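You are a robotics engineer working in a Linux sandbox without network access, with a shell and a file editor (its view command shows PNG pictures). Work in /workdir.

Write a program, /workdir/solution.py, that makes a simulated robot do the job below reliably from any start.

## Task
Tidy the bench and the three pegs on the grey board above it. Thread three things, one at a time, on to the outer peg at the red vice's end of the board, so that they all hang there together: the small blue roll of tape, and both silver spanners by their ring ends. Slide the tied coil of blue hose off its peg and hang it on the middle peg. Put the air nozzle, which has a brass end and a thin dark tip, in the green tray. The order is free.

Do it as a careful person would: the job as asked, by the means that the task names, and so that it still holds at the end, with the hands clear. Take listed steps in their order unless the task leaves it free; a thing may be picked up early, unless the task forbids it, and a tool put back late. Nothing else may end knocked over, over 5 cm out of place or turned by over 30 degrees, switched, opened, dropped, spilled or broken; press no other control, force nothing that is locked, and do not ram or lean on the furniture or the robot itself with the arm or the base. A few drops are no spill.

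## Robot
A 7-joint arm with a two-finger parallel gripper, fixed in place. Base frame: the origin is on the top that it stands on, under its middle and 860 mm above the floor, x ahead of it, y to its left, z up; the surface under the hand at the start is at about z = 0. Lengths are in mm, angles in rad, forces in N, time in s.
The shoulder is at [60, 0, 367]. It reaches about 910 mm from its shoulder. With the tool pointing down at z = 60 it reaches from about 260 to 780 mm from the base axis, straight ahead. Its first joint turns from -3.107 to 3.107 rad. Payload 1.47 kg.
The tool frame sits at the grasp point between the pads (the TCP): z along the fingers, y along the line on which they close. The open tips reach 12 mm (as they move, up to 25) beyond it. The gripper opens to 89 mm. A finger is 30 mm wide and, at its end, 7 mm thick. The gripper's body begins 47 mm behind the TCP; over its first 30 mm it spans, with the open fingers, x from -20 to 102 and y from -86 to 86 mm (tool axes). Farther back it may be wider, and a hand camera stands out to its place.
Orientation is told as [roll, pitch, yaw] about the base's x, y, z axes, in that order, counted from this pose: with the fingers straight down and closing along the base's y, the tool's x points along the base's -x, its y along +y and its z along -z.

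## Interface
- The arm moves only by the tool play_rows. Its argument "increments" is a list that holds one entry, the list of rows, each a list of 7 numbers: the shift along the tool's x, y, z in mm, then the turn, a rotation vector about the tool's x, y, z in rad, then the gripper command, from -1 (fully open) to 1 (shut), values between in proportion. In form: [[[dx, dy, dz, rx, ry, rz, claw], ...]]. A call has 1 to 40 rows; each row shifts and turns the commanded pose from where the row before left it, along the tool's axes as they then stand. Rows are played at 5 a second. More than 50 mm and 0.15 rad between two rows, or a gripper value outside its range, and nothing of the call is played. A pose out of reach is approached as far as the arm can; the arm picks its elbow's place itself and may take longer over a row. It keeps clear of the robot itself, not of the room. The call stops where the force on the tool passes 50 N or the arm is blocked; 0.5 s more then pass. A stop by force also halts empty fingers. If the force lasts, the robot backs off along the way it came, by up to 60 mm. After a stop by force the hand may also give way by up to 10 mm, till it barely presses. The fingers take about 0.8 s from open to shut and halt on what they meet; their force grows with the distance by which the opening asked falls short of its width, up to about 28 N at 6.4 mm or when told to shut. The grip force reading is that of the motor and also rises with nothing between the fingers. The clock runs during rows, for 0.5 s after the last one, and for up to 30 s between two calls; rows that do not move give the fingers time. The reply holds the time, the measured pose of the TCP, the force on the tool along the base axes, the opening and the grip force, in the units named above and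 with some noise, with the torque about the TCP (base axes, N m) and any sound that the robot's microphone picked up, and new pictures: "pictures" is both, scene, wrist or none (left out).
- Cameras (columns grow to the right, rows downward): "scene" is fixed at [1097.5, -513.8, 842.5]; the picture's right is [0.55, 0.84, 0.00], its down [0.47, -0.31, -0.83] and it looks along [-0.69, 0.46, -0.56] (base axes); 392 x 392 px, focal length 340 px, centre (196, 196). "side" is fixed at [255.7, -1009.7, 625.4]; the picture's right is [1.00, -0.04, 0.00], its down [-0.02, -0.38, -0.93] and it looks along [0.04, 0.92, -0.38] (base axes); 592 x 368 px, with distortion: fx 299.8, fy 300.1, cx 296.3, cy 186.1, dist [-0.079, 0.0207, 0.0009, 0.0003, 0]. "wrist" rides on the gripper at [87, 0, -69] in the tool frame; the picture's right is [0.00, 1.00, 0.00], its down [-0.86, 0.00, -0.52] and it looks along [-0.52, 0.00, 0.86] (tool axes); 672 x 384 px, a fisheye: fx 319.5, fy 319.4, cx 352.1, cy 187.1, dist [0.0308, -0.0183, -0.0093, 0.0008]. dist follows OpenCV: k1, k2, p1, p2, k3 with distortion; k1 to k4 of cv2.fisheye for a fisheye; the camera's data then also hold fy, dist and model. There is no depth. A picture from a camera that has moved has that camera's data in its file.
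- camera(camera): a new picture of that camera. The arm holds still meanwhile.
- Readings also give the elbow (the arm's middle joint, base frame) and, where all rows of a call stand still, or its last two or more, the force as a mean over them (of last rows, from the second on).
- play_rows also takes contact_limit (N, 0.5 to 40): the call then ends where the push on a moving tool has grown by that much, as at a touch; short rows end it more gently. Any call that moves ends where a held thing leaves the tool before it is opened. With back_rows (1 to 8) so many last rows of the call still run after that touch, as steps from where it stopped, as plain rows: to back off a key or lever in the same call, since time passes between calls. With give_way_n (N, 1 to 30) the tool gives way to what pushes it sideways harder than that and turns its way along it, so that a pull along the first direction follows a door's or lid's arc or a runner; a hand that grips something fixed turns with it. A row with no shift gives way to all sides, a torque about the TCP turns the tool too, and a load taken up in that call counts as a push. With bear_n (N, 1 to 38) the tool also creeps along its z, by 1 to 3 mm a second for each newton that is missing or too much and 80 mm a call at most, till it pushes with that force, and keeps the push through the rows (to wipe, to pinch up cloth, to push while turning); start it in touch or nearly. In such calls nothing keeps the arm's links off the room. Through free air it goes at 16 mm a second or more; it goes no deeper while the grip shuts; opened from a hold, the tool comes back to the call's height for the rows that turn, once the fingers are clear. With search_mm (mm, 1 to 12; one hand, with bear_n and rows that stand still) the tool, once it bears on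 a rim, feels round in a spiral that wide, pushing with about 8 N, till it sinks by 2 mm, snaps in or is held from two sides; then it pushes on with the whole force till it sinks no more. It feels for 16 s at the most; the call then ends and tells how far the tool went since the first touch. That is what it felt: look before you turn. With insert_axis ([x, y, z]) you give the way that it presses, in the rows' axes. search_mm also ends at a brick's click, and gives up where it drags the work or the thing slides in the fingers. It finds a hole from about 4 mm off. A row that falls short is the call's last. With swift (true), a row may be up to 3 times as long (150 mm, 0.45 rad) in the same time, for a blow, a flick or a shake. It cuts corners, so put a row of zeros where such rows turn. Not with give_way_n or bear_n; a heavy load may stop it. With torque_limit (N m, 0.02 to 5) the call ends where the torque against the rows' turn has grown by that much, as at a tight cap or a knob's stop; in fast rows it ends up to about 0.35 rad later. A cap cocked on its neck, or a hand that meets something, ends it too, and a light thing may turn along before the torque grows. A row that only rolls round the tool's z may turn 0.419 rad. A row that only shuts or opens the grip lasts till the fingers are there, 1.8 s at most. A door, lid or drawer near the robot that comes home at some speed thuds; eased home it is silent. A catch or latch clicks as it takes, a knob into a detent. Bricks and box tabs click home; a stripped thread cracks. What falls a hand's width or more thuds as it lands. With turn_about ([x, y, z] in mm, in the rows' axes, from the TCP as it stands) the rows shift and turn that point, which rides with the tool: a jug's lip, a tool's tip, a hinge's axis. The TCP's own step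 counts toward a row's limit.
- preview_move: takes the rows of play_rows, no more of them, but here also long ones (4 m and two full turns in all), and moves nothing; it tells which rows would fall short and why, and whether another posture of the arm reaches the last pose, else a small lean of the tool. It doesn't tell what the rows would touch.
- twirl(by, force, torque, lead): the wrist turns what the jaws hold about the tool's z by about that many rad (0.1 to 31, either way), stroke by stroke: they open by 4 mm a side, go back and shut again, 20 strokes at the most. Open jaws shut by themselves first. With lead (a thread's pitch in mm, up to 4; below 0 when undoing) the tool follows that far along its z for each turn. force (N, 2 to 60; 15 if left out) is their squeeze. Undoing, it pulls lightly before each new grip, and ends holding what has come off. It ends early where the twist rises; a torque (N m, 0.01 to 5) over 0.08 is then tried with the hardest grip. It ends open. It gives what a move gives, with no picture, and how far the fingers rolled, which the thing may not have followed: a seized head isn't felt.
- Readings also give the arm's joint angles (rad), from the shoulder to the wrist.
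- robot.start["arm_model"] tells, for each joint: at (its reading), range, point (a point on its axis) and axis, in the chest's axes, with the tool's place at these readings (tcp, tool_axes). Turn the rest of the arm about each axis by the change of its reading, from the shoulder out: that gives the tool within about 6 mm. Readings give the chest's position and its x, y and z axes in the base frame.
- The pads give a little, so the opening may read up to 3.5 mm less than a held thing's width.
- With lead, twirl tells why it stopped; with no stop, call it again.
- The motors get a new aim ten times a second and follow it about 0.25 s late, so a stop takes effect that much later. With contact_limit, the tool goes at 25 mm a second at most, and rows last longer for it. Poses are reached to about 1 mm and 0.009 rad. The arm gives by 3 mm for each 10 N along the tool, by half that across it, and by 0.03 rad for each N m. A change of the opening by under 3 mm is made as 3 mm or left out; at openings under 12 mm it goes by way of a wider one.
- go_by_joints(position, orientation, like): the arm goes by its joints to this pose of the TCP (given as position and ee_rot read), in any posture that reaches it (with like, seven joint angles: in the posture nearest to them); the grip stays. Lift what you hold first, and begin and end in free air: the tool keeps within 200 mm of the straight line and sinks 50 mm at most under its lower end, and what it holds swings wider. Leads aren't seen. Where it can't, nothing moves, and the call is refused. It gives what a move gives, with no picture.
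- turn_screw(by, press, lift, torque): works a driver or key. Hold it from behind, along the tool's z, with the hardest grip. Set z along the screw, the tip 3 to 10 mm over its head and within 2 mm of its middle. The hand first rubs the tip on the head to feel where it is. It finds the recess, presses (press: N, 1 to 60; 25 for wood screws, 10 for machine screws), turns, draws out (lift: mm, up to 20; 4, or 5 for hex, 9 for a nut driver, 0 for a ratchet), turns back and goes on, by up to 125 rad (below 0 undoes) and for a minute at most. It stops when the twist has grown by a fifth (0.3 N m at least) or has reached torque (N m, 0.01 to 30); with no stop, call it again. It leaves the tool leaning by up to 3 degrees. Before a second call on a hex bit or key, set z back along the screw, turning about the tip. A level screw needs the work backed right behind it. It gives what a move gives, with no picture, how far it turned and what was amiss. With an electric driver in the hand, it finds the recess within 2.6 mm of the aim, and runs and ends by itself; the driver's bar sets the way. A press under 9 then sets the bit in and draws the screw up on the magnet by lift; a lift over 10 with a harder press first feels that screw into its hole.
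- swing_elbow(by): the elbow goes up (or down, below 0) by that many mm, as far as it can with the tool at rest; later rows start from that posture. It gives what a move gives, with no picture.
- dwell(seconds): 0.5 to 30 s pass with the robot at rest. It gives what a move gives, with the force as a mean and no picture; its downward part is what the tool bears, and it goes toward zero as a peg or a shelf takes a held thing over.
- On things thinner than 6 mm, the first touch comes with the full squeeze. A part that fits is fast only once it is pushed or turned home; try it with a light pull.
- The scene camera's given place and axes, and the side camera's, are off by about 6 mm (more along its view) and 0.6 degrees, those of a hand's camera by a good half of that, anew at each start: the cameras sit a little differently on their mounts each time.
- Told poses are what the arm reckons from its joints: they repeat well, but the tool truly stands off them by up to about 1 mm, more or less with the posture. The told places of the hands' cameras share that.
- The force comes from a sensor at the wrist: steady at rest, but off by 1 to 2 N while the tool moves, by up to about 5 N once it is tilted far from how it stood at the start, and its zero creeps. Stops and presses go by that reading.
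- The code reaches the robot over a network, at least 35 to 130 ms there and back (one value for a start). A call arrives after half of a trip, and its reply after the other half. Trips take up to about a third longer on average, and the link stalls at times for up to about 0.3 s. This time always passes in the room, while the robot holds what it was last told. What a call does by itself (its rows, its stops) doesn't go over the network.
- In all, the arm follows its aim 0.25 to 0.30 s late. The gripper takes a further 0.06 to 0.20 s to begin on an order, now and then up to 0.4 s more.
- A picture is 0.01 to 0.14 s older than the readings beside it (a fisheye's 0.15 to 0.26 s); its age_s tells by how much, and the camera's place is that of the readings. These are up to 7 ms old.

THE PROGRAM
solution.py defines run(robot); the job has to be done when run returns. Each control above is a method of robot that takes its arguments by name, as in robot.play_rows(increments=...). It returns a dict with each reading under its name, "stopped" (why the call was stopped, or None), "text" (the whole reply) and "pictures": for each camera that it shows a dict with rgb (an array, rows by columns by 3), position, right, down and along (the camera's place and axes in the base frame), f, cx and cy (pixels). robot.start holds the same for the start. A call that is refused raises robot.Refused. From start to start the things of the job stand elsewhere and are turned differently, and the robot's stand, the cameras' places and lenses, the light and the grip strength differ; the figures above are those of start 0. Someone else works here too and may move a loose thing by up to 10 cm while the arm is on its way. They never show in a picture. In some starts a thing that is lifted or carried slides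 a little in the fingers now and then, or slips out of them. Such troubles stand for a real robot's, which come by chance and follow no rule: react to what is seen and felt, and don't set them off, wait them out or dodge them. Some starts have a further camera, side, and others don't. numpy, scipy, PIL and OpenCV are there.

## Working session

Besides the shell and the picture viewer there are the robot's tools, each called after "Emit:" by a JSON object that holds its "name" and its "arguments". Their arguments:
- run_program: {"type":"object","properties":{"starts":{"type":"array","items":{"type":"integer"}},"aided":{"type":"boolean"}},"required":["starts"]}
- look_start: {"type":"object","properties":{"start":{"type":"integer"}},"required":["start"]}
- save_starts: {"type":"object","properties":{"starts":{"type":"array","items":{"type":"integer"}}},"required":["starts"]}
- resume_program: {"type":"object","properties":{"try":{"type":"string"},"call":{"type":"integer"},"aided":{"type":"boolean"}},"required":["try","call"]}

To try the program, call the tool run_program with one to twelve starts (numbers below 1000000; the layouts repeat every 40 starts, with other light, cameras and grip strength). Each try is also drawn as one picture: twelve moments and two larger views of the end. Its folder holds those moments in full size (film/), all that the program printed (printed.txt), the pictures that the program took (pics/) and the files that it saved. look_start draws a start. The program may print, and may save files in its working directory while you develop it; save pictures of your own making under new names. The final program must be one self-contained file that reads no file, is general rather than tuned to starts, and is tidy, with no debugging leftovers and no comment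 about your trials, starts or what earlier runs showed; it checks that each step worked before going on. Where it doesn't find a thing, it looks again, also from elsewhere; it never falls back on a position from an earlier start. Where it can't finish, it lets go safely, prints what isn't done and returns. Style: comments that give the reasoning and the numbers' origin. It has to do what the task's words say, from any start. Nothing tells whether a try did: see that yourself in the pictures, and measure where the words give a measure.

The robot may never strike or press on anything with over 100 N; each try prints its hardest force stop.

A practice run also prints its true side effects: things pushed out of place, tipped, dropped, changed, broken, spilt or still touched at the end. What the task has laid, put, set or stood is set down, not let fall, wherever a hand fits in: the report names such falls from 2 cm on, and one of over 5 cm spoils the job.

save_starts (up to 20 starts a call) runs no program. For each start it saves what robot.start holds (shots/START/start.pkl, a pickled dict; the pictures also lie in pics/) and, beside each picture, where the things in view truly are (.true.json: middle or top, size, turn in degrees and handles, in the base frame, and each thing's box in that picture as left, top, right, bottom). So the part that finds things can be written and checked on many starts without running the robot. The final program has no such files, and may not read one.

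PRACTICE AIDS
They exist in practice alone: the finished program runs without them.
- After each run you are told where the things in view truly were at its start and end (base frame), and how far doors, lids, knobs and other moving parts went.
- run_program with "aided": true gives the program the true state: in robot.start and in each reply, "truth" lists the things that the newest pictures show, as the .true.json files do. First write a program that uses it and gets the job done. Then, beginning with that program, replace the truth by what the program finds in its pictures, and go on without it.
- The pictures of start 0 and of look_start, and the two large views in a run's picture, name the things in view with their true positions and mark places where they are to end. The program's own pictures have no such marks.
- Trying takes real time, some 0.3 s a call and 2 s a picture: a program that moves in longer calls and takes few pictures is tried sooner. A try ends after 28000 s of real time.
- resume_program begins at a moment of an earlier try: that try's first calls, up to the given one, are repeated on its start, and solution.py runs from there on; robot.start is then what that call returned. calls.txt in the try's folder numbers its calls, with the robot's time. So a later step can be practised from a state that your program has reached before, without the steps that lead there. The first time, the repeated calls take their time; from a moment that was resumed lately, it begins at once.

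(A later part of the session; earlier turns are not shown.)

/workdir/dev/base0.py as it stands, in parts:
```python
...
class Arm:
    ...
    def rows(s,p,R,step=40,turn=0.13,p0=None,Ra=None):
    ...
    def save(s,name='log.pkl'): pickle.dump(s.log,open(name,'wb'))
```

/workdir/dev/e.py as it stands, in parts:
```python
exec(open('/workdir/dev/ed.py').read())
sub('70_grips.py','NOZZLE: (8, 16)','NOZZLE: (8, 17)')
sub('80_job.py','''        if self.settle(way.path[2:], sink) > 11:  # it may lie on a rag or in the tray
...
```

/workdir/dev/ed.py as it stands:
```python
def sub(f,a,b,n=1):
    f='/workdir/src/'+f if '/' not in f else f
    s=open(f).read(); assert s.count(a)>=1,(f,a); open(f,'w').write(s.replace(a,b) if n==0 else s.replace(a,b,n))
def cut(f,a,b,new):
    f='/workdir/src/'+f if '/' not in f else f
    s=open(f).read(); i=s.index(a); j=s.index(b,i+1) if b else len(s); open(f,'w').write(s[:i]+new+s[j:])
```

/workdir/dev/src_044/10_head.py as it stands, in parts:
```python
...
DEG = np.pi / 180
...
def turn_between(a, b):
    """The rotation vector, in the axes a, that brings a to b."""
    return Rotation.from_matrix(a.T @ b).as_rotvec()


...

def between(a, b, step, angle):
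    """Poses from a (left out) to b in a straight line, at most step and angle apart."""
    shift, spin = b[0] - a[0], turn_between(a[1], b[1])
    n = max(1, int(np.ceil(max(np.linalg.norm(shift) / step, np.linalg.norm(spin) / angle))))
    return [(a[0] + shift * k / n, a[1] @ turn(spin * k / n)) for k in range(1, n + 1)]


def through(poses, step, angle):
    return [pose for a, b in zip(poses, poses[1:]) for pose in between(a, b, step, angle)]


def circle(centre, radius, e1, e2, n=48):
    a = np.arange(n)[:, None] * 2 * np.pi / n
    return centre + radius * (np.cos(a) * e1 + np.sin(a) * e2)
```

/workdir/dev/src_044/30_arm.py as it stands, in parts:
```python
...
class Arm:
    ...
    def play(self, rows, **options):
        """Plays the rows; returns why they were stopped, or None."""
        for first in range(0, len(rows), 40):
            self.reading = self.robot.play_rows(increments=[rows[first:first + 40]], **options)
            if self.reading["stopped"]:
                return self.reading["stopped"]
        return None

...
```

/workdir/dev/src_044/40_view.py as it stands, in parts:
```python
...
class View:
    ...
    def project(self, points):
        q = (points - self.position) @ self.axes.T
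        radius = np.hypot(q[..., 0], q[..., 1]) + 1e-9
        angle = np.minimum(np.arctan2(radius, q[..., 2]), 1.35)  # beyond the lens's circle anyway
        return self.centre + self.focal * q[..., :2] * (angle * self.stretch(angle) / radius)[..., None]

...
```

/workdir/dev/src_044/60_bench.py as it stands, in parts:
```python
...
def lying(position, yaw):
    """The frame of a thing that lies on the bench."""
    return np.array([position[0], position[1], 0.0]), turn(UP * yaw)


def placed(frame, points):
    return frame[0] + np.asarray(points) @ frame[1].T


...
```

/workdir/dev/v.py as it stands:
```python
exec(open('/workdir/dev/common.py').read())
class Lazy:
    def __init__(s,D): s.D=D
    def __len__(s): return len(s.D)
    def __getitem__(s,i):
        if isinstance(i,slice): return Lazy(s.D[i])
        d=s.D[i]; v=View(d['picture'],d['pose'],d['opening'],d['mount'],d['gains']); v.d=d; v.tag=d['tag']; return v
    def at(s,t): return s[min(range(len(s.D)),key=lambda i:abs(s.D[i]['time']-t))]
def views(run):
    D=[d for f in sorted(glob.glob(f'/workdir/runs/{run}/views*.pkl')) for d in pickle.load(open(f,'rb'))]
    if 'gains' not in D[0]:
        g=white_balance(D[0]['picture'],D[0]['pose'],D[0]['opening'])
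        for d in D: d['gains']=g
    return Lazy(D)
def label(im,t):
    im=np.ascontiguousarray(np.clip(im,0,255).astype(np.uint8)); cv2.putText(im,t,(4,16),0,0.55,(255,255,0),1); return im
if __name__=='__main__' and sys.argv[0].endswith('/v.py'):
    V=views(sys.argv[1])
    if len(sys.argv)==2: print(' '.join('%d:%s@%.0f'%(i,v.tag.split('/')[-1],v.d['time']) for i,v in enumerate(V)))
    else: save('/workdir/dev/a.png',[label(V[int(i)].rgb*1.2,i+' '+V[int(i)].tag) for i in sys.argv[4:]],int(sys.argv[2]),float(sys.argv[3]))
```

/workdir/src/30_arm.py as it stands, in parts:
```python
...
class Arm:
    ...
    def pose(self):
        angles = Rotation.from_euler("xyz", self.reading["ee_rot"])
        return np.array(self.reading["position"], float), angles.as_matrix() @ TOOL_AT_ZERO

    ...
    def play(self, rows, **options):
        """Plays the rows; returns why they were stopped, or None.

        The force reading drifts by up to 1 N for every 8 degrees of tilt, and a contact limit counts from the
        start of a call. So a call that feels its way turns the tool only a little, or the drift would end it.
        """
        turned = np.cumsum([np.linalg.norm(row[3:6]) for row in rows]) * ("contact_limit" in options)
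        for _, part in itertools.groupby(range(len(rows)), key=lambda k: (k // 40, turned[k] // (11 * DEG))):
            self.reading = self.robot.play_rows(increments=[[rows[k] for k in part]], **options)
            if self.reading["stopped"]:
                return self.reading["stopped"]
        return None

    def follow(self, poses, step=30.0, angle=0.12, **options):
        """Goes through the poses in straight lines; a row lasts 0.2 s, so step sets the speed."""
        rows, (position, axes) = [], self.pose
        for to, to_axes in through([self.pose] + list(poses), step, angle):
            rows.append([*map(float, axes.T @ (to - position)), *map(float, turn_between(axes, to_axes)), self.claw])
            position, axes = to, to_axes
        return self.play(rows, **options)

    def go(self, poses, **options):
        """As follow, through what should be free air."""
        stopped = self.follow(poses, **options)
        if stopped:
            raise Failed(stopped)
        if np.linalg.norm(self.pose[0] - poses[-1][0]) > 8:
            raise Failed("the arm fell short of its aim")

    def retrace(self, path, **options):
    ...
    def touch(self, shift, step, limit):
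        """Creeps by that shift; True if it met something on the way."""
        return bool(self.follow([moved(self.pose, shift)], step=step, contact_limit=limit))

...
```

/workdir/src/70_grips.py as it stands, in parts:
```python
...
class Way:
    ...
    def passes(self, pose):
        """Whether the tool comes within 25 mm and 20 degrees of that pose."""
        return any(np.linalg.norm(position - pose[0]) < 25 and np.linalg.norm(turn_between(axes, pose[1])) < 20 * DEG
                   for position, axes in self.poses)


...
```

```bash
cd /workdir; cat dev/falls.py; python3 dev/falls.py 015 022 024 026 035 044 047 | cut -c1-170
```

```text
import glob,re,sys
for f in sorted(sum([glob.glob('/workdir/runs/%s_*/log.txt'%r) for r in sys.argv[1:]],[])):
    L=open(f).read().splitlines(); last=None
    for i,l in enumerate(L):
        if ' ! ' in l and ('left the tool' in l or 'slipped' in l) and l[:6]!=last:
            last=l[:6]
            names=[m for m in L[i:i+6] if m[:6]==l[:6] and ' ! ' in m]
            kind=re.search(r'spanner|tape|nozzle|coil',' '.join(names[::-1])); kind=kind.group(0) if kind else '?'
            where=names[0].split('!')[1].split('(')[0].strip()
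            if where=='begin': where+='/'+names[1].split('!')[1].split('(')[0].strip()
            r=next((m for m in L[i:] if ' round ' in m),'')
            at=re.search(r'round (\[[^\]]*\])',r); got=re.search(r"'%s': \[(.*?)\](, '|})"%kind,r)
            print(f.split('/')[-2],l[:6],kind,where,re.sub(r'\s+',' ',at.group(1)) if at else '',re.sub(r'\s+',' ',got.group(1)) if got else '')
015_start40  300.4 nozzle take [589.9 -58.5 316. ] '0.94 [561.7 -48. 0. ]/15'
015_start42  189.3 nozzle take [477.6 452.9 74.5] '0.95 [498.3 474.2 0. ]/-131'
015_start42  239.0 nozzle take [482.1 454.3 92.5] '0.96 [588.2 444.3 0. ]/-86'
015_start42  399.0 ? lay_aside [499.1 399.7 293.3] '0.92 [505.9 427.7 0. ]/-175', '0.87 [226.8 88.8 0. ]/-5'
015_start42  476.0 spanner take [494.6 422.3 55.1] '0.92 [507.6 425.7 0. ]/-175', '0.87 [226.8 88.8 0. ]/-5'
015_start63  382.5 spanner begin/thread [570.2 453.9 486.9] 
015_start64  369.1 nozzle take [ 678.9 -124. 106.3] '0.79 [ 729. -150.5 0. ]/-151'
015_start69  321.5 spanner take [534.9 159.9 317.9] '0.87 [529.5 177.4 0. ]/5', '0.79 [329.4 79. 0. ]/59'
015_start69  476.3 spanner thread [568.9 507.3 420.2] 
015_start69  560.3 tape take [344.3 -62.6 301.2] '0.85 [302.2 -70.2 0. ]/0'
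015_start73  530.2 tape take [375.6 -10.4 154. ] '0.88 [373. -14.5 0. ]/0'
022_start46  194.4 nozzle take [336.7 196.6 93.3] '0.96 [305.6 204.9 0. ]/-70'
022_start46  473.7 spanner take [306.4 67.8 72.8] '0.91 [288.1 73. 0. ]/0'
022_start46  539.5 spanner begin/thread [462.3 332.4 435. ] '0.82 [635.3 334.2 0. ]/16'
022_start46  586.1 spanner take [623.2 330.5 96.4] '0.92 [625.5 317. 0. ]/-6'
022_start46  643.5 spanner begin/thread [627.3 303.7 332.5] '0.90 [614.1 293.3 0. ]/-5'
022_start46  689.2 spanner take [634.4 290.5 283. ] 
022_start48  204.2 nozzle take [414. 454.3 83.4] '0.98 [505.6 447. 0. ]/72'
022_start48  261.1 nozzle take [505.9 444.7 55. ] '0.96 [486.9 450.9 0. ]/79'
022_start52  200.8 nozzle take [ 601.3 -134. 172.5] '0.87 [628. -86.1 0. ]/155'
022_start54  183.9 nozzle take [512.1 302.5 307.9] '0.97 [513.4 258.8 0. ]/-72'
022_start55  267.0 spanner take [431.1 176.2 96.1] '0.88 [424.2 166.6 0. ]/59', '0.83 [255.7 119.8 0. ]/165'
022_start55  338.6 spanner thread [519.2 474.6 447.4] '0.83 [255.7 119.8 0. ]/165'
022_start55  425.1 spanner take [256.4 118.8 215.5] '0.74 [273.9 113.6 0. ]/169'
022_start55  502.0 spanner take [273.5 113.4 307.2] '0.76 [289.6 108.5 0. ]/175'
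022_start59  206.8 nozzle take [629.8 83.9 95.8] '0.95 [656.5 23.2 0. ]/22'
022_start59  345.5 nozzle survey [638.3 3.9 387.1] 
022_start59  922.5 spanner thread [518.7 535.5 403.2] 
022_start74  492.6 spanner lay_aside [496.6 -80.8 172.6] '0.89 [508.7 -57.6 0. ]/-135'
022_start74  588.5 spanner thread [615.4 94.1 422.1] 
024_start46  289.7 spanner take [319.7 60.2 84.9] '0.91 [299.5 70.6 0. ]/-21', '0.91 [510.6 209.1 0. ]/62'
024_start46  403.5 spanner take [365.3 116.5 82.1] '0.91 [510.6 209.1 0. ]/62', '0.90 [352. 122.4 0. ]/1'
024_start46  667.3 tape take [359.9 -76. 213.4] 
024_start60  201.3 nozzle take [520.2 226.3 97.2] '0.97 [588.3 207.7 0. ]/-109'
024_start62  191.5 nozzle take [570.4 489.5 48.1] '0.97 [555.6 491.7 0. ]/-17'
024_start62  544.7 tape begin/thread [446.4 251. 333.8] '0.90 [505.7 349. 0. ]/0'
024_start62  602.7 tape take [521.9 344. 300.2] '0.90 [544. 408.7 0. ]/0'
024_start62  660.2 tape begin/thread [461.9 398.1 433.2] '0.89 [458.8 407.7 0. ]/0'
024_start62  723.6 tape take [491.2 302.6 286.4] 
024_start65  335.8 spanner take [339.9 234.5 48.8] '0.89 [209. 127.5 0. ]/37', '0.85 [340.4 231.2 0. ]/121'
024_start65  507.3 spanner thread [520.4 474.5 447.5] 
024_start72  318.7 nozzle begin/tidy_nozzle [578.8 156.1 342.3] '0.98 [554.5 85.4 0. ]/59'
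024_start72  361.1 nozzle take [553.2 84.1 51.1] '0.98 [556.3 86.8 0. ]/56'
024_start72  613.0 spanner take [203.5 136.8 152.6] '0.90 [200. 177.4 0. ]/-161'
024_start72  678.4 spanner take [211.8 173.2 54. ] '0.90 [217.9 177.8 0. ]/-158'
024_start72  777.7 spanner begin/thread [469.3 451.2 485.4] 
024_start75  592.4 tape begin/thread [752.7 -7.8 452.3] 
024_start77  308.2 spanner thread [469.3 517. 414.7] '0.89 [557.1 142.3 0. ]/83'
026_start107  641.2 tape begin/thread [354.8 265.4 361.9] '0.72 [498.1 414.4]/0'
026_start107  707.4 tape take [499.3 414.8 202.7] '0.86 [478.2 384.5]/0'
026_start86  217.9 nozzle take [337. 197.7 65.4] '0.98 [328.3 193.3]/-53'
026_start91  435.1 spanner thread [ 499.3 -419.2 424.7] 
035_start202  224.9 nozzle take [479.4 454.8 52.4] '0.94 [495.1 475. ]/-134'
035_start202  375.5 spanner thread [468.9 353.5 477.5] '0.94 [470.9 244.6]/98', '0.88 [229.9 85. ]/-5'
035_start202  500.4 spanner begin/thread [434.5 303. 398.3] '0.90 [427.1 461.6]/127', '0.88 [229.9 85. ]/-5'
035_start202  559.3 spanner take [413. 478.9 75.6] '0.93 [427.7 469.4]/118', '0.88 [229.9 85. ]/-5'
035_start202  760.9 spanner begin/thread [441.6 211.4 434.9] '0.75 [526.4 365.5]/24'
035_start202  836.8 spanner begin/thread [484.5 325.8 441.9] '0.86 [408.7 219.4]/111'
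035_start204  230.4 nozzle take [ 658.2 -211. 223.8] '0.98 [ 662.3 -293. ]/81'
035_start204  380.3 spanner take [ 425.3 -173.4 96.6] '0.91 [ 428.8 -160.6]/-96', '0.89 [228.7 -88.3]/169'
035_start204  627.1 spanner take [214.1 -87.3 96.2] '0.95 [232.4 -96.3]/173'
035_start205  381.3 spanner begin/thread [593.7 258.5 448.6] '0.92 [622.9 377. ]/102', '0.91 [249.7 65.3]/-119'
035_start205  451.6 spanner begin/thread [612.3 158.6 448.1] '0.91 [249.7 65.3]/-119', '0.91 [627. 332.9]/90'
035_start205  522.9 spanner take [310.8 47.3 194.9] '0.91 [627. 332.9]/90', '0.88 [321.2 61.4]/-112'
035_start205  702.2 spanner take [314. 43.4 238.8] '0.89 [328.6 57.8]/-97'
035_start205  767.9 spanner take [326.4 38.5 318.7] '0.89 [335.2 52.8]/-72'
035_start205  843.8 spanner begin/thread [610.4 343.2 480.8] '0.90 [528.7 226.2]/-146'
035_start207  263.5 nozzle take [606. -76.8 158.6] '0.96 [585. -52.]/23'
035_start207  320.1 nozzle take [559.6 -97.2 300.9] '0.97 [ 555.9 -145.9]/-3'
035_start207  484.6 spanner begin/thread [627.4 -48.1 883.4] '0.93 [636.5 6.8]/123', '0.91 [ 373.6 -308.5]/-166'
035_start207  733.0 spanner begin/thread [ 572.6 -102.6 472.7] '0.95 [575.5 -85.1]/12'
035_start207  784.2 spanner take [594.3 -82.5 51.5] '0.95 [574.9 -84.2]/13'
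035_start207  931.5 spanner thread [700.9 37.5 412.1] 
035_start208  348.2 spanner begin/thread [426. 354. 499.5] '0.91 [428.8 264.5]/129', '0.91 [231.4 98.7]/-23'
035_start208  406.8 spanner take [426.3 267. 55.1] '0.91 [231.4 98.3]/-23', '0.91 [429.2 264.7]/129'
035_start208  568.9 spanner take [307. 162.2 66.6] '0.92 [277.7 173.9]/-21', '0.91 [429.2 264.7]/129'
035_start208  654.4 spanner thread [421.4 473.3 429.8] '0.91 [467.4 368.2]/115', '0.91 [429.2 264.7]/129'
035_start208  746.2 spanner begin/thread [419.6 352.5 476.4] '0.91 [429.2 264.7]/129'
035_start210  694.5 tape take [406.4 -64. 254.3] '0.87 [396.3 -65.7]/0'
035_start213  270.6 nozzle take [ 662. -248.9 155.1] '0.96 [ 709.2 -272.6]/-120'
044_start215  438.4 spanner begin/thread [518.6 412.5 477.1] '0.92 [515.8 347.8]/55', '0.90 [258.3 118.2]/165'
044_start215  710.8 spanner take [326.9 185.9 75.3] '0.90 [337.3 181.6]/171'
044_start215  898.5 tape begin/thread [401.2 111.9 334.2] '0.88 [484.8 170.8]/0'
044_start216  348.3 spanner thread [469.4 414.2 451.8] '0.96 [504.2 291.5]/36', '0.90 [187.8 127.6]/8'
044_start218  444.5 spanner begin/thread [533.2 218.5 421.8] '0.88 [531.6 392.3]/118'
047_start226  228.6 nozzle take [ 353.3 -179.6 88. ] '0.97 [ 357. -176.9]/121'
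047_start226  297.8 nozzle take [ 343.7 -159.9 169. ] '0.97 [ 317.2 -269.9]/-178'
047_start226  497.6 spanner begin/thread [ 553.3 -168. 390.8] '0.94 [ 426.8 -145.3]/-59', '0.83 [703.8 127.4]/42'
047_start226  578.3 spanner thread [694.2 29.1 414.4] '0.89 [703.3 -37.5]/-3', '0.83 [703.8 127.4]/42'
047_start226  669.0 spanner begin/thread [ 592.2 -186.1 398.8] '0.94 [ 551.2 -172.1]/-57', '0.83 [703.8 127.4]/42'
047_start226  716.9 spanner take [ 561.5 -190. 89.8] '0.95 [ 557.3 -169.5]/-48', '0.83 [703.8 127.4]/42'
047_start226 2689.5 spanner take [ 494.8 -179.9 63.6] '0.92 [ 480. -192.4]/44'
047_start226 2754.5 spanner take [ 493.4 -179.1 161.4] '0.93 [ 501.1 -200.8]/44'
047_start226 2815.2 spanner take [ 515.8 -188.1 221.5] '0.93 [ 491.3 -195.6]/60'
047_start229  338.8 spanner take [336.7 94.1 283.2] '0.93 [327.5 82.7]/81', '0.90 [513.6 163.5]/-24'
047_start230  326.5 spanner thread [469.4 502.5 422. ] '0.93 [305.5 108.4]/13'
047_start234  244.8 nozzle take [549.9 89.1 267.8] 
047_start234  867.6 spanner thread [619.6 97.7 429.7] '0.86 [167.8 78.1]/-22'
047_start234 1033.8 spanner thread [620.5 97.4 438. ] 
047_start235  293.8 spanner take [310.6 19. 96.3] '0.93 [300.8 34.6]/-37', '0.91 [537.1 151.8]/133'
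047_start235  392.3 spanner thread [569.5 521.6 414. ] '0.93 [537.1 150.6]/134'
```

```bash
cd /workdir; python3 - <<'E'
exec(open('dev/ed.py').read())
cut('30_arm.py','''        """Plays the rows; returns why they were stopped, or None.
''','''            if self.reading["stopped"]:
                return self.reading["stopped"]''','''        """Plays the rows; returns why they were stopped, or None."""
        for first in range(0, len(rows), 40):
            self.reading = self.robot.play_rows(increments=[rows[first:first + 40]], **options)
''')
cut('30_arm.py','    def follow(','    def go(','''    def follow(self, poses, step=30.0, angle=0.12, **options):
        """Goes through the poses in straight lines; a row lasts 0.2 s, so step sets the speed.

        The force reading drifts by up to 1 N for every 8 degrees of tilt, which may pass for a touch. So after
        a turn, a touch is believed only if it is felt again from where it stopped the tool.
        """
        poses = [self.pose] + through([self.pose] + list(poses), step, angle)
        stopped = self.play([[*map(float, a[1].T @ (b[0] - a[0])), *map(float, turn_between(a[1], b[1])), self.claw]
                             for a, b in zip(poses, poses[1:])], **options)
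        shifts, turns = np.array([apart(pose, self.pose) for pose in poses]).T
        reached = np.argmin(shifts / step + turns / angle)
        if stopped and "force on the tool changed" in stopped and turns[:reached + 1].max() > 8 * DEG:
            return self.follow(poses[reached + 1:] or poses[-1:], step, angle, **options)
        return stopped

''')
sub('10_head.py','''def between(a, b, step, angle):''','''def apart(a, b):
    """The distance and the angle between two poses."""
    return np.linalg.norm(b[0] - a[0]), np.linalg.norm(turn_between(a[1], b[1]))


def between(a, b, step, angle):''')
sub('70_grips.py','''        return any(np.linalg.norm(position - pose[0]) < 25 and np.linalg.norm(turn_between(axes, pose[1])) < 20 * DEG
                   for position, axes in self.poses)''','''        near = (own for own in self.poses if np.linalg.norm(own[0] - pose[0]) < 25)
        return any(apart(own, pose)[1] < 20 * DEG for own in near)''')
E
grep -v "carry dq\|fit_ring\|stop: stopped in row [0-9]*: the force" runs/047_start226/log.txt | awk '$1>900' | sed -e "s/'tape'.*//" | cut -c1-175 | head -120
```

```text
 907.1    begin() = Way(7.1 cr0.7 end=[676.  100.6  30.4] z=[ 37.  34. -87.] x-137 n=3 unfit) 
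 907.9    spot spanner 0.80 [704.  126.7]/43 -> 0.80 [703.7 127.1]/43
 926.5    spot spanner 0.80 [703.7 127.1]/43 -> 0.68 [704.4 124.8]/42
 934.4     stop: stopped in row 10: the arm was blocked (forearm on something outside); F [ 0.1 -0.1 -0.4] at [671.6 100.8  41.4]
 934.4    settle([[676.1  99.1  30.4]/-138] 1.46) = 12.48 
 937.2   ! take(spanner ) Failed('the fingers stand 0 mm apart, so they have not got the spanner')
 937.2  ! hang(spanner 2) Failed('the fingers stand 0 mm apart, so they have not got the spanner')
 937.2  > recover()
 956.5  > hang(spanner 2)
 956.5   > take(spanner )
 992.6    round [704.4 124.8   0. ] {'spanner': ['0.80 [703.3 126.3]/43'], 
1009.5    begin() = Way(5.5 cr0.6 end=[646.4  26.1  34.2] z=[ 28.  25. -93.] x-47 n=4 DRAG[-20.8 -66.8]) 
1010.3    spot spanner 0.80 [703.3 126.3]/43 -> 0.78 [705.2 127.1]/43
1024.1    spot spanner 0.78 [705.2 127.1]/43 -> 0.75 [706.6 125.6]/42
1024.1    > push(spanner Way(5.5 cr0.6 end=[648.5  26.1  34.2] z=[ 28.  25. -93.] x-48 n=4 DRAG[-20.8 -66.8]))
1032.3      stop: stopped in row 15: the arm was blocked (forearm on something outside); F [ 0.  -0.1 -0.1] at [671.9  90.9  29.1]
1032.3     settle([[670.1  92.7  34.2]/-48]) = -5.15 
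1034.3     stop: stopped in row 3: the arm was blocked (forearm on something outside);  F [ 0.2 -0.2 -0.2] at [666.5  89.1  39.5]
1055.2     round [685.8  58.7   0. ] {'spanner': ['0.80 [703.6 123.5]/43'], 
1067.2    begin() = Way(5.7 cr0.0 end=[713.1  49.2  34.2] z=[ 27.  26. -93.] x-47 n=4 DRAG[ 16.1 -68.1]) 
1068.0    spot spanner 0.80 [703.6 123.5]/43 -> 0.79 [706.1 123.1]/43
1081.7    spot spanner 0.79 [706.1 123.1]/43 -> 0.76 [708.1 121.9]/43
1081.7    > push(spanner Way(5.7 cr0.0 end=[716.8  47.4  34.2] z=[ 28.  25. -93.] x-47 n=4 DRAG[ 16.1 -68.1]))
1089.0     settle([[701.4 115.7  34.2]/-47]) = 3.15 
1090.2     stop: stopped in row 3: the arm was blocked; the commanded pose is now the m F [ 0.2  0.  -0.4] at [709.1 112.9  37.9]
1091.2     stop: stopped in row 3: the arm was blocked; the commanded pose is now the m F [0.2 0.  0. ] at [709.8 111.8  37.2]
1109.2     round [724.2  53.7   0. ] {'spanner': ['0.79 [704.1 123.2]/43'], 
1130.7    begin() = Way(4.9 cr0.0 end=[677.3  49.9  34.2] z=[ 27.  26. -93.] x133 n=4 DRAG[-20.2 -67. ]) 
1131.6    spot spanner 0.79 [704.1 123.2]/43 -> 0.79 [703.3 124.4]/44
1145.9    spot spanner 0.79 [703.3 124.4]/44 -> 0.77 [703.6 124.9]/44
1145.9    > push(spanner Way(4.9 cr0.0 end=[677.4  51.4  34.2] z=[ 27.  26. -93.] x134 n=4 DRAG[-20.2 -67. ]))
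1153.9     settle([[697.  118.6  34.2]/134]) = -3.15 
1155.4     stop: stopped in row 4: the arm was blocked (forearm on something outside);  F [ 0.2 -0.2 -0.2] at [706.2 117.9  31.1]
1156.9     stop: stopped in row 5: the arm was blocked; the commanded pose is now the m F [ 0.1  0.1 -0.3] at [708.4 108.1  29.6]
1180.4     round [683.4  57.9   0. ] {'spanner': ['0.81 [703.8 125. ]/44'], 
1203.5    begin() = Way(6.2 cr0.0 end=[632.5   8.8  37.2] z=[ 27.  26. -93.] x-136 n=4 DRAG[-19.8 -67.1]) 
1204.3    spot spanner 0.81 [703.8 125. ]/44 -> 0.76 [704.  122.7]/43
1219.9    spot spanner 0.76 [704.  122.7]/43 -> 0.72 [704.5 119.8]/42
1219.9    > push(spanner Way(6.2 cr0.0 end=[630.3   5.4  37.2] z=[ 28.  25. -93.] x-138 n=4 DRAG[-19.8 -67.1]))
1227.2     settle([[651.8  72.1  37.2]/-138]) = -4.94 
1254.0     round [684.7  52.7   0. ] {'spanner': ['0.80 [705.7 121.3]/44'], 
1254.0   ! take(spanner ) Failed('the spanner cannot be gripped as it has to be')
1254.0  ! hang(spanner 2) Failed('the spanner cannot be gripped as it has to be')
1254.0  > hang(spanner 2)
1254.0   > take(spanner )
1277.9    begin() = Way(6.3 cr0.0 end=[687.5  19.2  34.2] z=[ 27.  26. -93.] x134 n=4 DRAG[ 17.1 -67.9]) 
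1278.8    spot spanner 0.80 [705.7 121.3]/44 -> 0.78 [705.4 123.1]/44
1293.0    spot spanner 0.78 [705.4 123.1]/44 -> 0.73 [705.  123.5]/44
1293.0    > push(spanner Way(6.3 cr0.0 end=[687.3  21.3  34.2] z=[ 27.  26. -93.] x134 n=4 DRAG[ 17.1 -67.9]))
1300.8     settle([[669.9  89.1  34.2]/134]) = -4.45 
1302.0     stop: stopped in row 3: the arm was blocked; the commanded pose is now the m F [ 0.3 -0.2 -0.2] at [677.5  86.5  29.7]
1303.1     stop: stopped in row 3: the arm was blocked; the commanded pose is now the m F [ 0.   0.1 -0.4] at [678.7  85.4  28.6]
1326.5     round [722.1  55.6   0. ] {'spanner': ['0.81 [705.8 123.4]/44'], 
1344.2    begin() = Way(6.9 cr0.4 end=[672.    5.9  34.2] z=[ 27.  26. -93.] x134 n=4 DRAG[ 17.1 -67.9]) 
1345.1    spot spanner 0.81 [705.8 123.4]/44 -> 0.79 [705.5 123.1]/44
1359.3    spot spanner 0.79 [705.5 123.1]/44 -> 0.71 [704.5 123. ]/44
1359.3    > push(spanner Way(6.9 cr0.4 end=[671.    5.5  34.2] z=[ 27.  26. -93.] x134 n=4 DRAG[ 17.1 -67.9]))
1366.8     settle([[653.6  73.3  34.2]/134]) = -5.75 
1394.3     round [721.7  55.2   0. ] {'spanner': ['0.81 [708.3 123.5]/51'], 
1408.3    begin() = Way(6.1 cr0.0 end=[619.8  13.5  37.2] z=[ 23.  29. -93.] x51 n=4 DRAG[-43.9 -54.5]) 
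1409.2    spot spanner 0.81 [708.3 123.5]/51 -> 0.80 [708.6 123.8]/51
1422.7    spot spanner 0.80 [708.6 123.8]/51 -> 0.78 [709.9 123. ]/51
1422.7    > push(spanner Way(6.1 cr0.0 end=[620.6  13.6  37.2] z=[ 24.  29. -93.] x51 n=4 DRAG[-43.9 -54.5]))
1430.7     settle([[664.9  67.8  37.2]/51]) = -6.64 
1452.0     round [666.   68.4   0. ] {'spanner': ['0.81 [707.5 121.7]/51'], 
1467.3    begin() = Way(7.3 cr1.5 end=[610.2  97.1  34.3] z=[ 13.  16. -98.] x-39 n=4 DRAG[-69.2  10.6]) 
1468.1    spot spanner 0.81 [707.5 121.7]/51 -> 0.79 [709.2 121.3]/51
1482.2    spot spanner 0.79 [709.2 121.3]/51 -> 0.75 [711.1 118.8]/51
1482.2    > push(spanner Way(7.3 cr1.5 end=[613.5  95.1  34.3] z=[ 13.  16. -98.] x-39 n=4 DRAG[-69.2  10.6]))
1489.3     settle([[682.6  83.9  34.3]/-39]) = -5.92 
1513.6     round [641.9 129.4   0. ] {'spanner': ['0.80 [703.  127.5]/43'], 
1513.6   ! take(spanner ) Failed('the spanner cannot be gripped as it has to be')
1513.6  ! hang(spanner 2) Failed('the spanner cannot be gripped as it has to be')
1513.6  > hang(spanner 2)
1513.6   > take(spanner )
1533.8    begin() = Way(6.1 cr0.0 end=[630.2  12.2  37.2] z=[ 27.  25. -93.] x-137 n=4 DRAG[-20.6 -66.9]) 
1534.6    spot spanner 0.80 [703.  127.5]/43 -> 0.75 [703.3 127. ]/43
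1550.5    spot spanner 0.75 [703.3 127. ]/43 -> 0.72 [704.1 124.6]/41
1550.5    > push(spanner Way(6.1 cr0.0 end=[628.4  11.2  37.2] z=[ 28.  25. -93.] x-139 n=4 DRAG[-20.6 -66.9]))
1557.8     settle([[650.7  77.5  37.2]/-139]) = -4.64 
1584.9     round [683.5  57.7   0. ] {'spanner': ['0.79 [705. 122.]/43'], 
1600.5    begin() = Way(10.4 cr1.4 end=[671.8  91.1  29.5] z=[ 52.  48. -71.] x43 n=3 unfit) 
1601.3    spot spanner 0.79 [705. 122.]/43 -> 0.79 [708.1 122.1]/43
1611.9   ! take(spanner ) Failed("stopped in row 17: the force on the tool changed by as much as was asked; the commanded pose now lies on the row's line, as far along as the 
1611.9  ! hang(spanner 2) Failed("stopped in row 17: the force on the tool changed by as much as was asked; the commanded pose now lies on the row's line, as far along as the 
1611.9  > recover()
1619.5  > hang(spanner 2)
1619.5   > take(spanner )
1634.5    begin() = Way(5.5 cr0.0 end=[651.3  21.9  34.2] z=[ 28.  25. -93.] x-47 n=4 DRAG[-20.7 -66.9]) 
1635.3    spot spanner 0.79 [708.1 122.1]/43 -> 0.80 [706.7 123.1]/43
1649.4    spot spanner 0.80 [706.7 123.1]/43 -> 0.75 [707.7 121.2]/42
1649.4    > push(spanner Way(5.5 cr0.0 end=[650.4  21.2  34.2] z=[ 28.  25. -93.] x-48 n=4 DRAG[-20.7 -66.9]))
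1657.5     settle([[671.5  88.   34.2]/-48]) = -6.55 
1678.4     round [687.   54.3   0. ] {'spanner': ['0.80 [706.5 121.5]/44'], 
1692.3    begin() = Way(5.7 cr0.0 end=[716.3  47.2  34.2] z=[ 27.  26. -93.] x-46 n=4 DRAG[ 16.5 -68. ]) 
1693.2    spot spanner 0.80 [706.5 121.5]/44 -> 0.81 [709.2 122.1]/43
1707.4    spot spanner 0.81 [709.2 122.1]/43 -> 0.75 [711.3 120.6]/43
1707.4    > push(spanner Way(5.7 cr0.0 end=[720.8  46.2  34.2] z=[ 27.  26. -93.] x-47 n=4 DRAG[ 16.5 -68. ]))
1715.4     settle([[704.6 114.3  34.2]/-47]) = -2.45 
1717.8     stop: stopped in row 3: the arm was blocked (forearm on something outside);  F [-0.3  0.2 -0.1] at [717.1 111.4  29. ]
1736.5     round [727.7  52.6   0. ] {'spanner': ['0.80 [707.2 121. ]/44'], 
1756.9    begin() = Way(6.3 cr0.0 end=[688.1  19.1  37.2] z=[ 27.  26. -93.] x-136 n=4 DRAG[ 16.4 -68. ]) 
1758.6    spot spanner 0.80 [707.2 121. ]/44 -> 0.78 [706.5 121.8]/43
1774.6    spot spanner 0.78 [706.5 121.8]/43 -> 0.76 [707.4 119.4]/43
1774.6    > push(spanner Way(6.3 cr0.0 end=[687.5  17.6  37.2] z=[ 27.  26. -93.] x-137 n=4 DRAG[ 16.4 -68. ]))
1782.5     settle([[671.6  85.8  37.2]/-137]) = -5.34 
1810.1     round [723.8  51.4   0. ] {'spanner': ['0.79 [714.1 113.7]/49'], 
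1830.7    begin() = Way(5.8 cr0.0 end=[711.2 110.4  29.5] z=[ 47.  53. -71.] x49 n=3 unfit) 
1831.5    spot spanner 0.79 [714.1 113.7]/49 -> 0.81 [715.5 115.7]/49
1847.2    spot spanner 0.81 [715.5 115.7]/49 -> 0.70 [716.7 115.5]/49
1852.9     stop: stopped in row 9: the arm was blocked; the commanded pose is now the m F [ 0.   0.3 -0.8] at [706.3 100.1  55.5]
1852.9    settle([[713.8 112.2  29.5]/49] 0.98) = 27.00 
1855.3   ! take(spanner ) Failed('the fingers stand 0 mm apart, so they have not got the spanner')
1855.3  ! hang(spanner 2) Failed('the fingers stand 0 mm apart, so they have not got the spanner')
1855.3  > recover()
1869.7  > hang(tape 1)
1869.7   > take(tape )
1881.2    begin() = Way(0.0 cr0.0 end=[211.2 -92.2  22.2] z=[   0.    0. -100.] x-40 n=3) 
1882.0    spot tape 0.89 [211.2 -92.2]/0 -> 0.89 [211.3 -92. ]/0
1893.1    spot tape 0.89 [211.3 -92. ]/0 -> 0.94 [211.2 -93.6]/0
```

```bash
cd /workdir; sed -n 60,126p src/20_model.py; grep -n "class Board" -A32 src/50_board.py; python3 dev/v.py 047_start226 | tr ' ' '\n' | awk -F@ '$2>880 && $2<1300' | tr '\n' ' '; ls runs/047_start226/film
```

```text
        self.low, self.high = np.array(model["range"]).T + [[0.06], [-0.06]]
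        self.low[3] = 0.56  # the elbow is straight at 0.40; nearer to that the arm follows rows badly
        self.cross = np.array([np.cross(np.eye(3), axis) for axis in self.axes])

    def forward(self, q):
        """The TCP, the tool's axes, and each joint's axis and a point on it."""
        q = np.atleast_2d(q)
        rotation, shift = np.tile(np.eye(3), (len(q), 1, 1)), np.zeros((len(q), 3))
        axes, points = [], []
        for j, k in enumerate(self.cross):
            axes.append(rotation @ self.axes[j])
            points.append(rotation @ self.points[j] + shift)
            a = (q[:, j] - self.at[j])[:, None, None]
            rotation = rotation @ (np.eye(3) + np.sin(a) * k + (1 - np.cos(a)) * (k @ k))
            shift = points[-1] - rotation @ self.points[j]
        return rotation @ self.tcp + shift, rotation @ self.tool, np.array(axes), np.array(points)

    def inverse(self, pose, q, rounds):
        """Least-norm steps toward the pose, as the arm itself takes them; also tells which arrive."""
        for _ in range(rounds):
            tcp, tool, axes, points = self.forward(q)
            spin = Rotation.from_matrix(pose[1] @ tool.transpose(0, 2, 1)).as_rotvec()
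            error = np.hstack([(pose[0] - tcp) / 300, spin])  # 300 mm weigh as much as 1 rad
            jacobian = np.concatenate([np.cross(axes, tcp - points) / 300, axes], 2).transpose(1, 0, 2)
            damped = jacobian.transpose(0, 2, 1) @ jacobian + 2e-4 * np.eye(6)
            step = (jacobian @ np.linalg.solve(damped, error[..., None]))[..., 0]
            step /= np.maximum(1, 2 * np.abs(step).max(1, keepdims=True))
            q = np.clip(q + step, self.low, self.high)
        return q, np.linalg.norm(error, axis=1) < 3e-3

    def spheres(self, q, hand):
        """Centres and radii of spheres that cover the moving links and the hand."""
        tcp, tool, a, p = self.forward(q)
        shoulder, elbow, wrist = p[1], p[3], p[4]
        knee = wrist - 280 * a[4]
        links = [(shoulder + along * a[2] + aside * a[1], r) for along, aside, r in
                 ((0, 80, 45), (60, 80, 45), (110, 55, 48), (150, 10, 46), (215, 0, 48))]
        links += [(elbow, 48), (elbow - 80 * a[3], 46), ((elbow + knee) / 2 - 80 * a[3], 46),
                  (knee - 70 * a[3], 46), (knee, 46)]
        links += [(wrist - back * a[4] - aside * a[5], r) for back, aside, r in
                  ((220, 0, 43), (160, 0, 42), (100, 25, 40), (50, 50, 38), (0, 50, 40))]
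        links += [(wrist, 42)] + [(tcp - back * tool[:, :, 2], 41) for back in (260, 210, 165)]
        centres = np.concatenate([np.stack([c for c, _ in links], 1),
                                  tcp[:, None] + hand[:, :3] @ tool.transpose(0, 2, 1)], 1)
        return centres, np.concatenate([[r for _, r in links], hand[:, 3]])

    @staticmethod
    def wrist_margin(q):
        """Below zero with the wrist bent far back at the roll where go_by_joints may swap postures and sweep wide."""
        return np.maximum(q[:, 5] + 1.15, np.abs(q[:, 6] - 1.0) - 0.35)

    def clearance(self, q, hand, room):
        """The least gap of each posture to the robot itself and to the room."""
        centres, radii = self.spheres(q, hand)

        def gap(a, b):
            apart = np.linalg.norm(centres[:, a, None] - centres[:, None, b], axis=-1)
            return (apart - radii[a, None] - radii[b]).min((1, 2))

        moving = slice(self.SHOULDER.stop, None)
        return np.minimum.reduce([
            clear_of_stand(centres[:, moving], radii[moving]).min(1),
            room(centres[:, moving], radii[moving]).min(1),
            gap(slice(self.FOREARM.start + 1, None), self.SHOULDER),
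            gap(slice(self.WRIST, None), self.UPPER_ARM),
            gap(slice(self.HAND, None), self.FOREARM) + 10])  # these two are built to pass closely

170:class Board:
171-    """The bends of the three pegs, the coil's own first, and the level direction into the board."""
172-
173-    def __init__(self, bends, into):
174-        self.bends, self.into = np.array(bends), into
175-        self.across = np.cross(into, UP) * np.sign(np.cross(into, UP) @ (bends[-1] - bends[0]))
176-
177-    def gaps(self, centres, near):
178-        """Distances to the board and its pegs; unless near, also to all that may hang on them."""
179-        axes = np.column_stack([self.across, self.into, UP])
180-        points, pegs = (centres - self.bends[0]) @ axes, (self.bends - self.bends[0]) @ axes
181-        # An air line comes down about 200 mm beyond the coil's peg and 30 mm before the bends.
182-        gaps = [np.hypot(np.maximum(points[..., 0] + 170, 0), np.maximum(-60 - points[..., 1], 0))]
183-        if near:
184-            boxes = [(peg + [-3, -15, -3], peg + [3, ROD_LENGTH, 12]) for peg in pegs]
185-        else:
186-            boxes = [([-75, -15, -175], pegs[-1] + [75, ROD_LENGTH, 20])]
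187-        # The board ends about 210 mm below its pegs.
188-        boxes.append(([-2000, ROD_LENGTH - (0 if near else 15), -260], [2000, 2000, 2000]))
189-        return np.minimum.reduce(gaps + [np.linalg.norm(points - np.clip(points, *box), axis=-1) for box in boxes])
58:take@908 59:take@926 60:take@968 61:take@978 62:take@993 63:take@1010 64:take@1024 65:push@1055 66:take@1068 67:take@1082 68:push@1109 69:take@1132 70:take@1146 71:push@1180 72:take@1204 73:take@1220 74:push@1254 75:take@1279 76:take@1293 00_0s.png
01_65s.png
02_153s.png
03_241s.png
04_478s.png
05_742s.png
06_1014s.png
07_1387s.png
08_1904s.png
09_2230s.png
10_2609s.png
11_2932s.png
```

View /workdir/runs/047_start226/film.png

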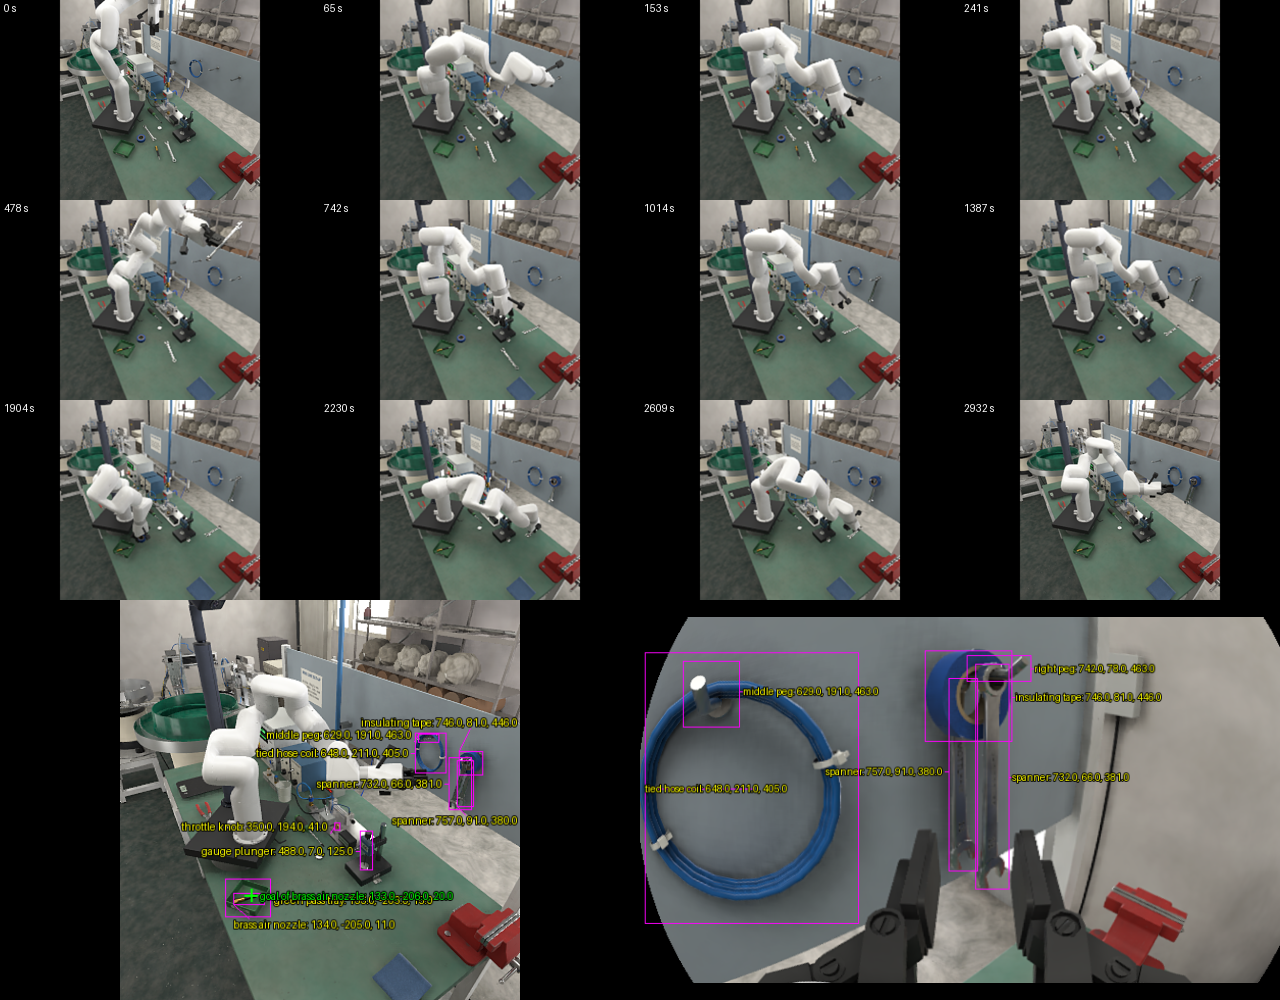

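```bash
cd /workdir; cat > dev/e.py <<'E'
exec(open('/workdir/dev/v.py').read())
V=views('047_start226'); ims=[]
for t,p,a in ((1024,(706.6,125.6),42),(1220,(704.5,119.8),42),(1359,(704.5,123),44),(1423,(709.9,123),51)):
    v=V.at(t); im=np.clip(v.rgb*1.2,0,255).astype(np.uint8).copy(); f=lying(p,a*DEG)
    for x in (-88,-62,-40,0,40,74,85):
        u=v.project(placed(f,[[x,0,6]]))[0]; cv2.circle(im,tuple(np.round(u).astype(int).tolist()),2,(255,0,255),-1)
    ims.append(label(im,str(t)))
save('dev/a.png',ims,2,1)
E
python3 dev/e.py
```

```text
(no output)
```

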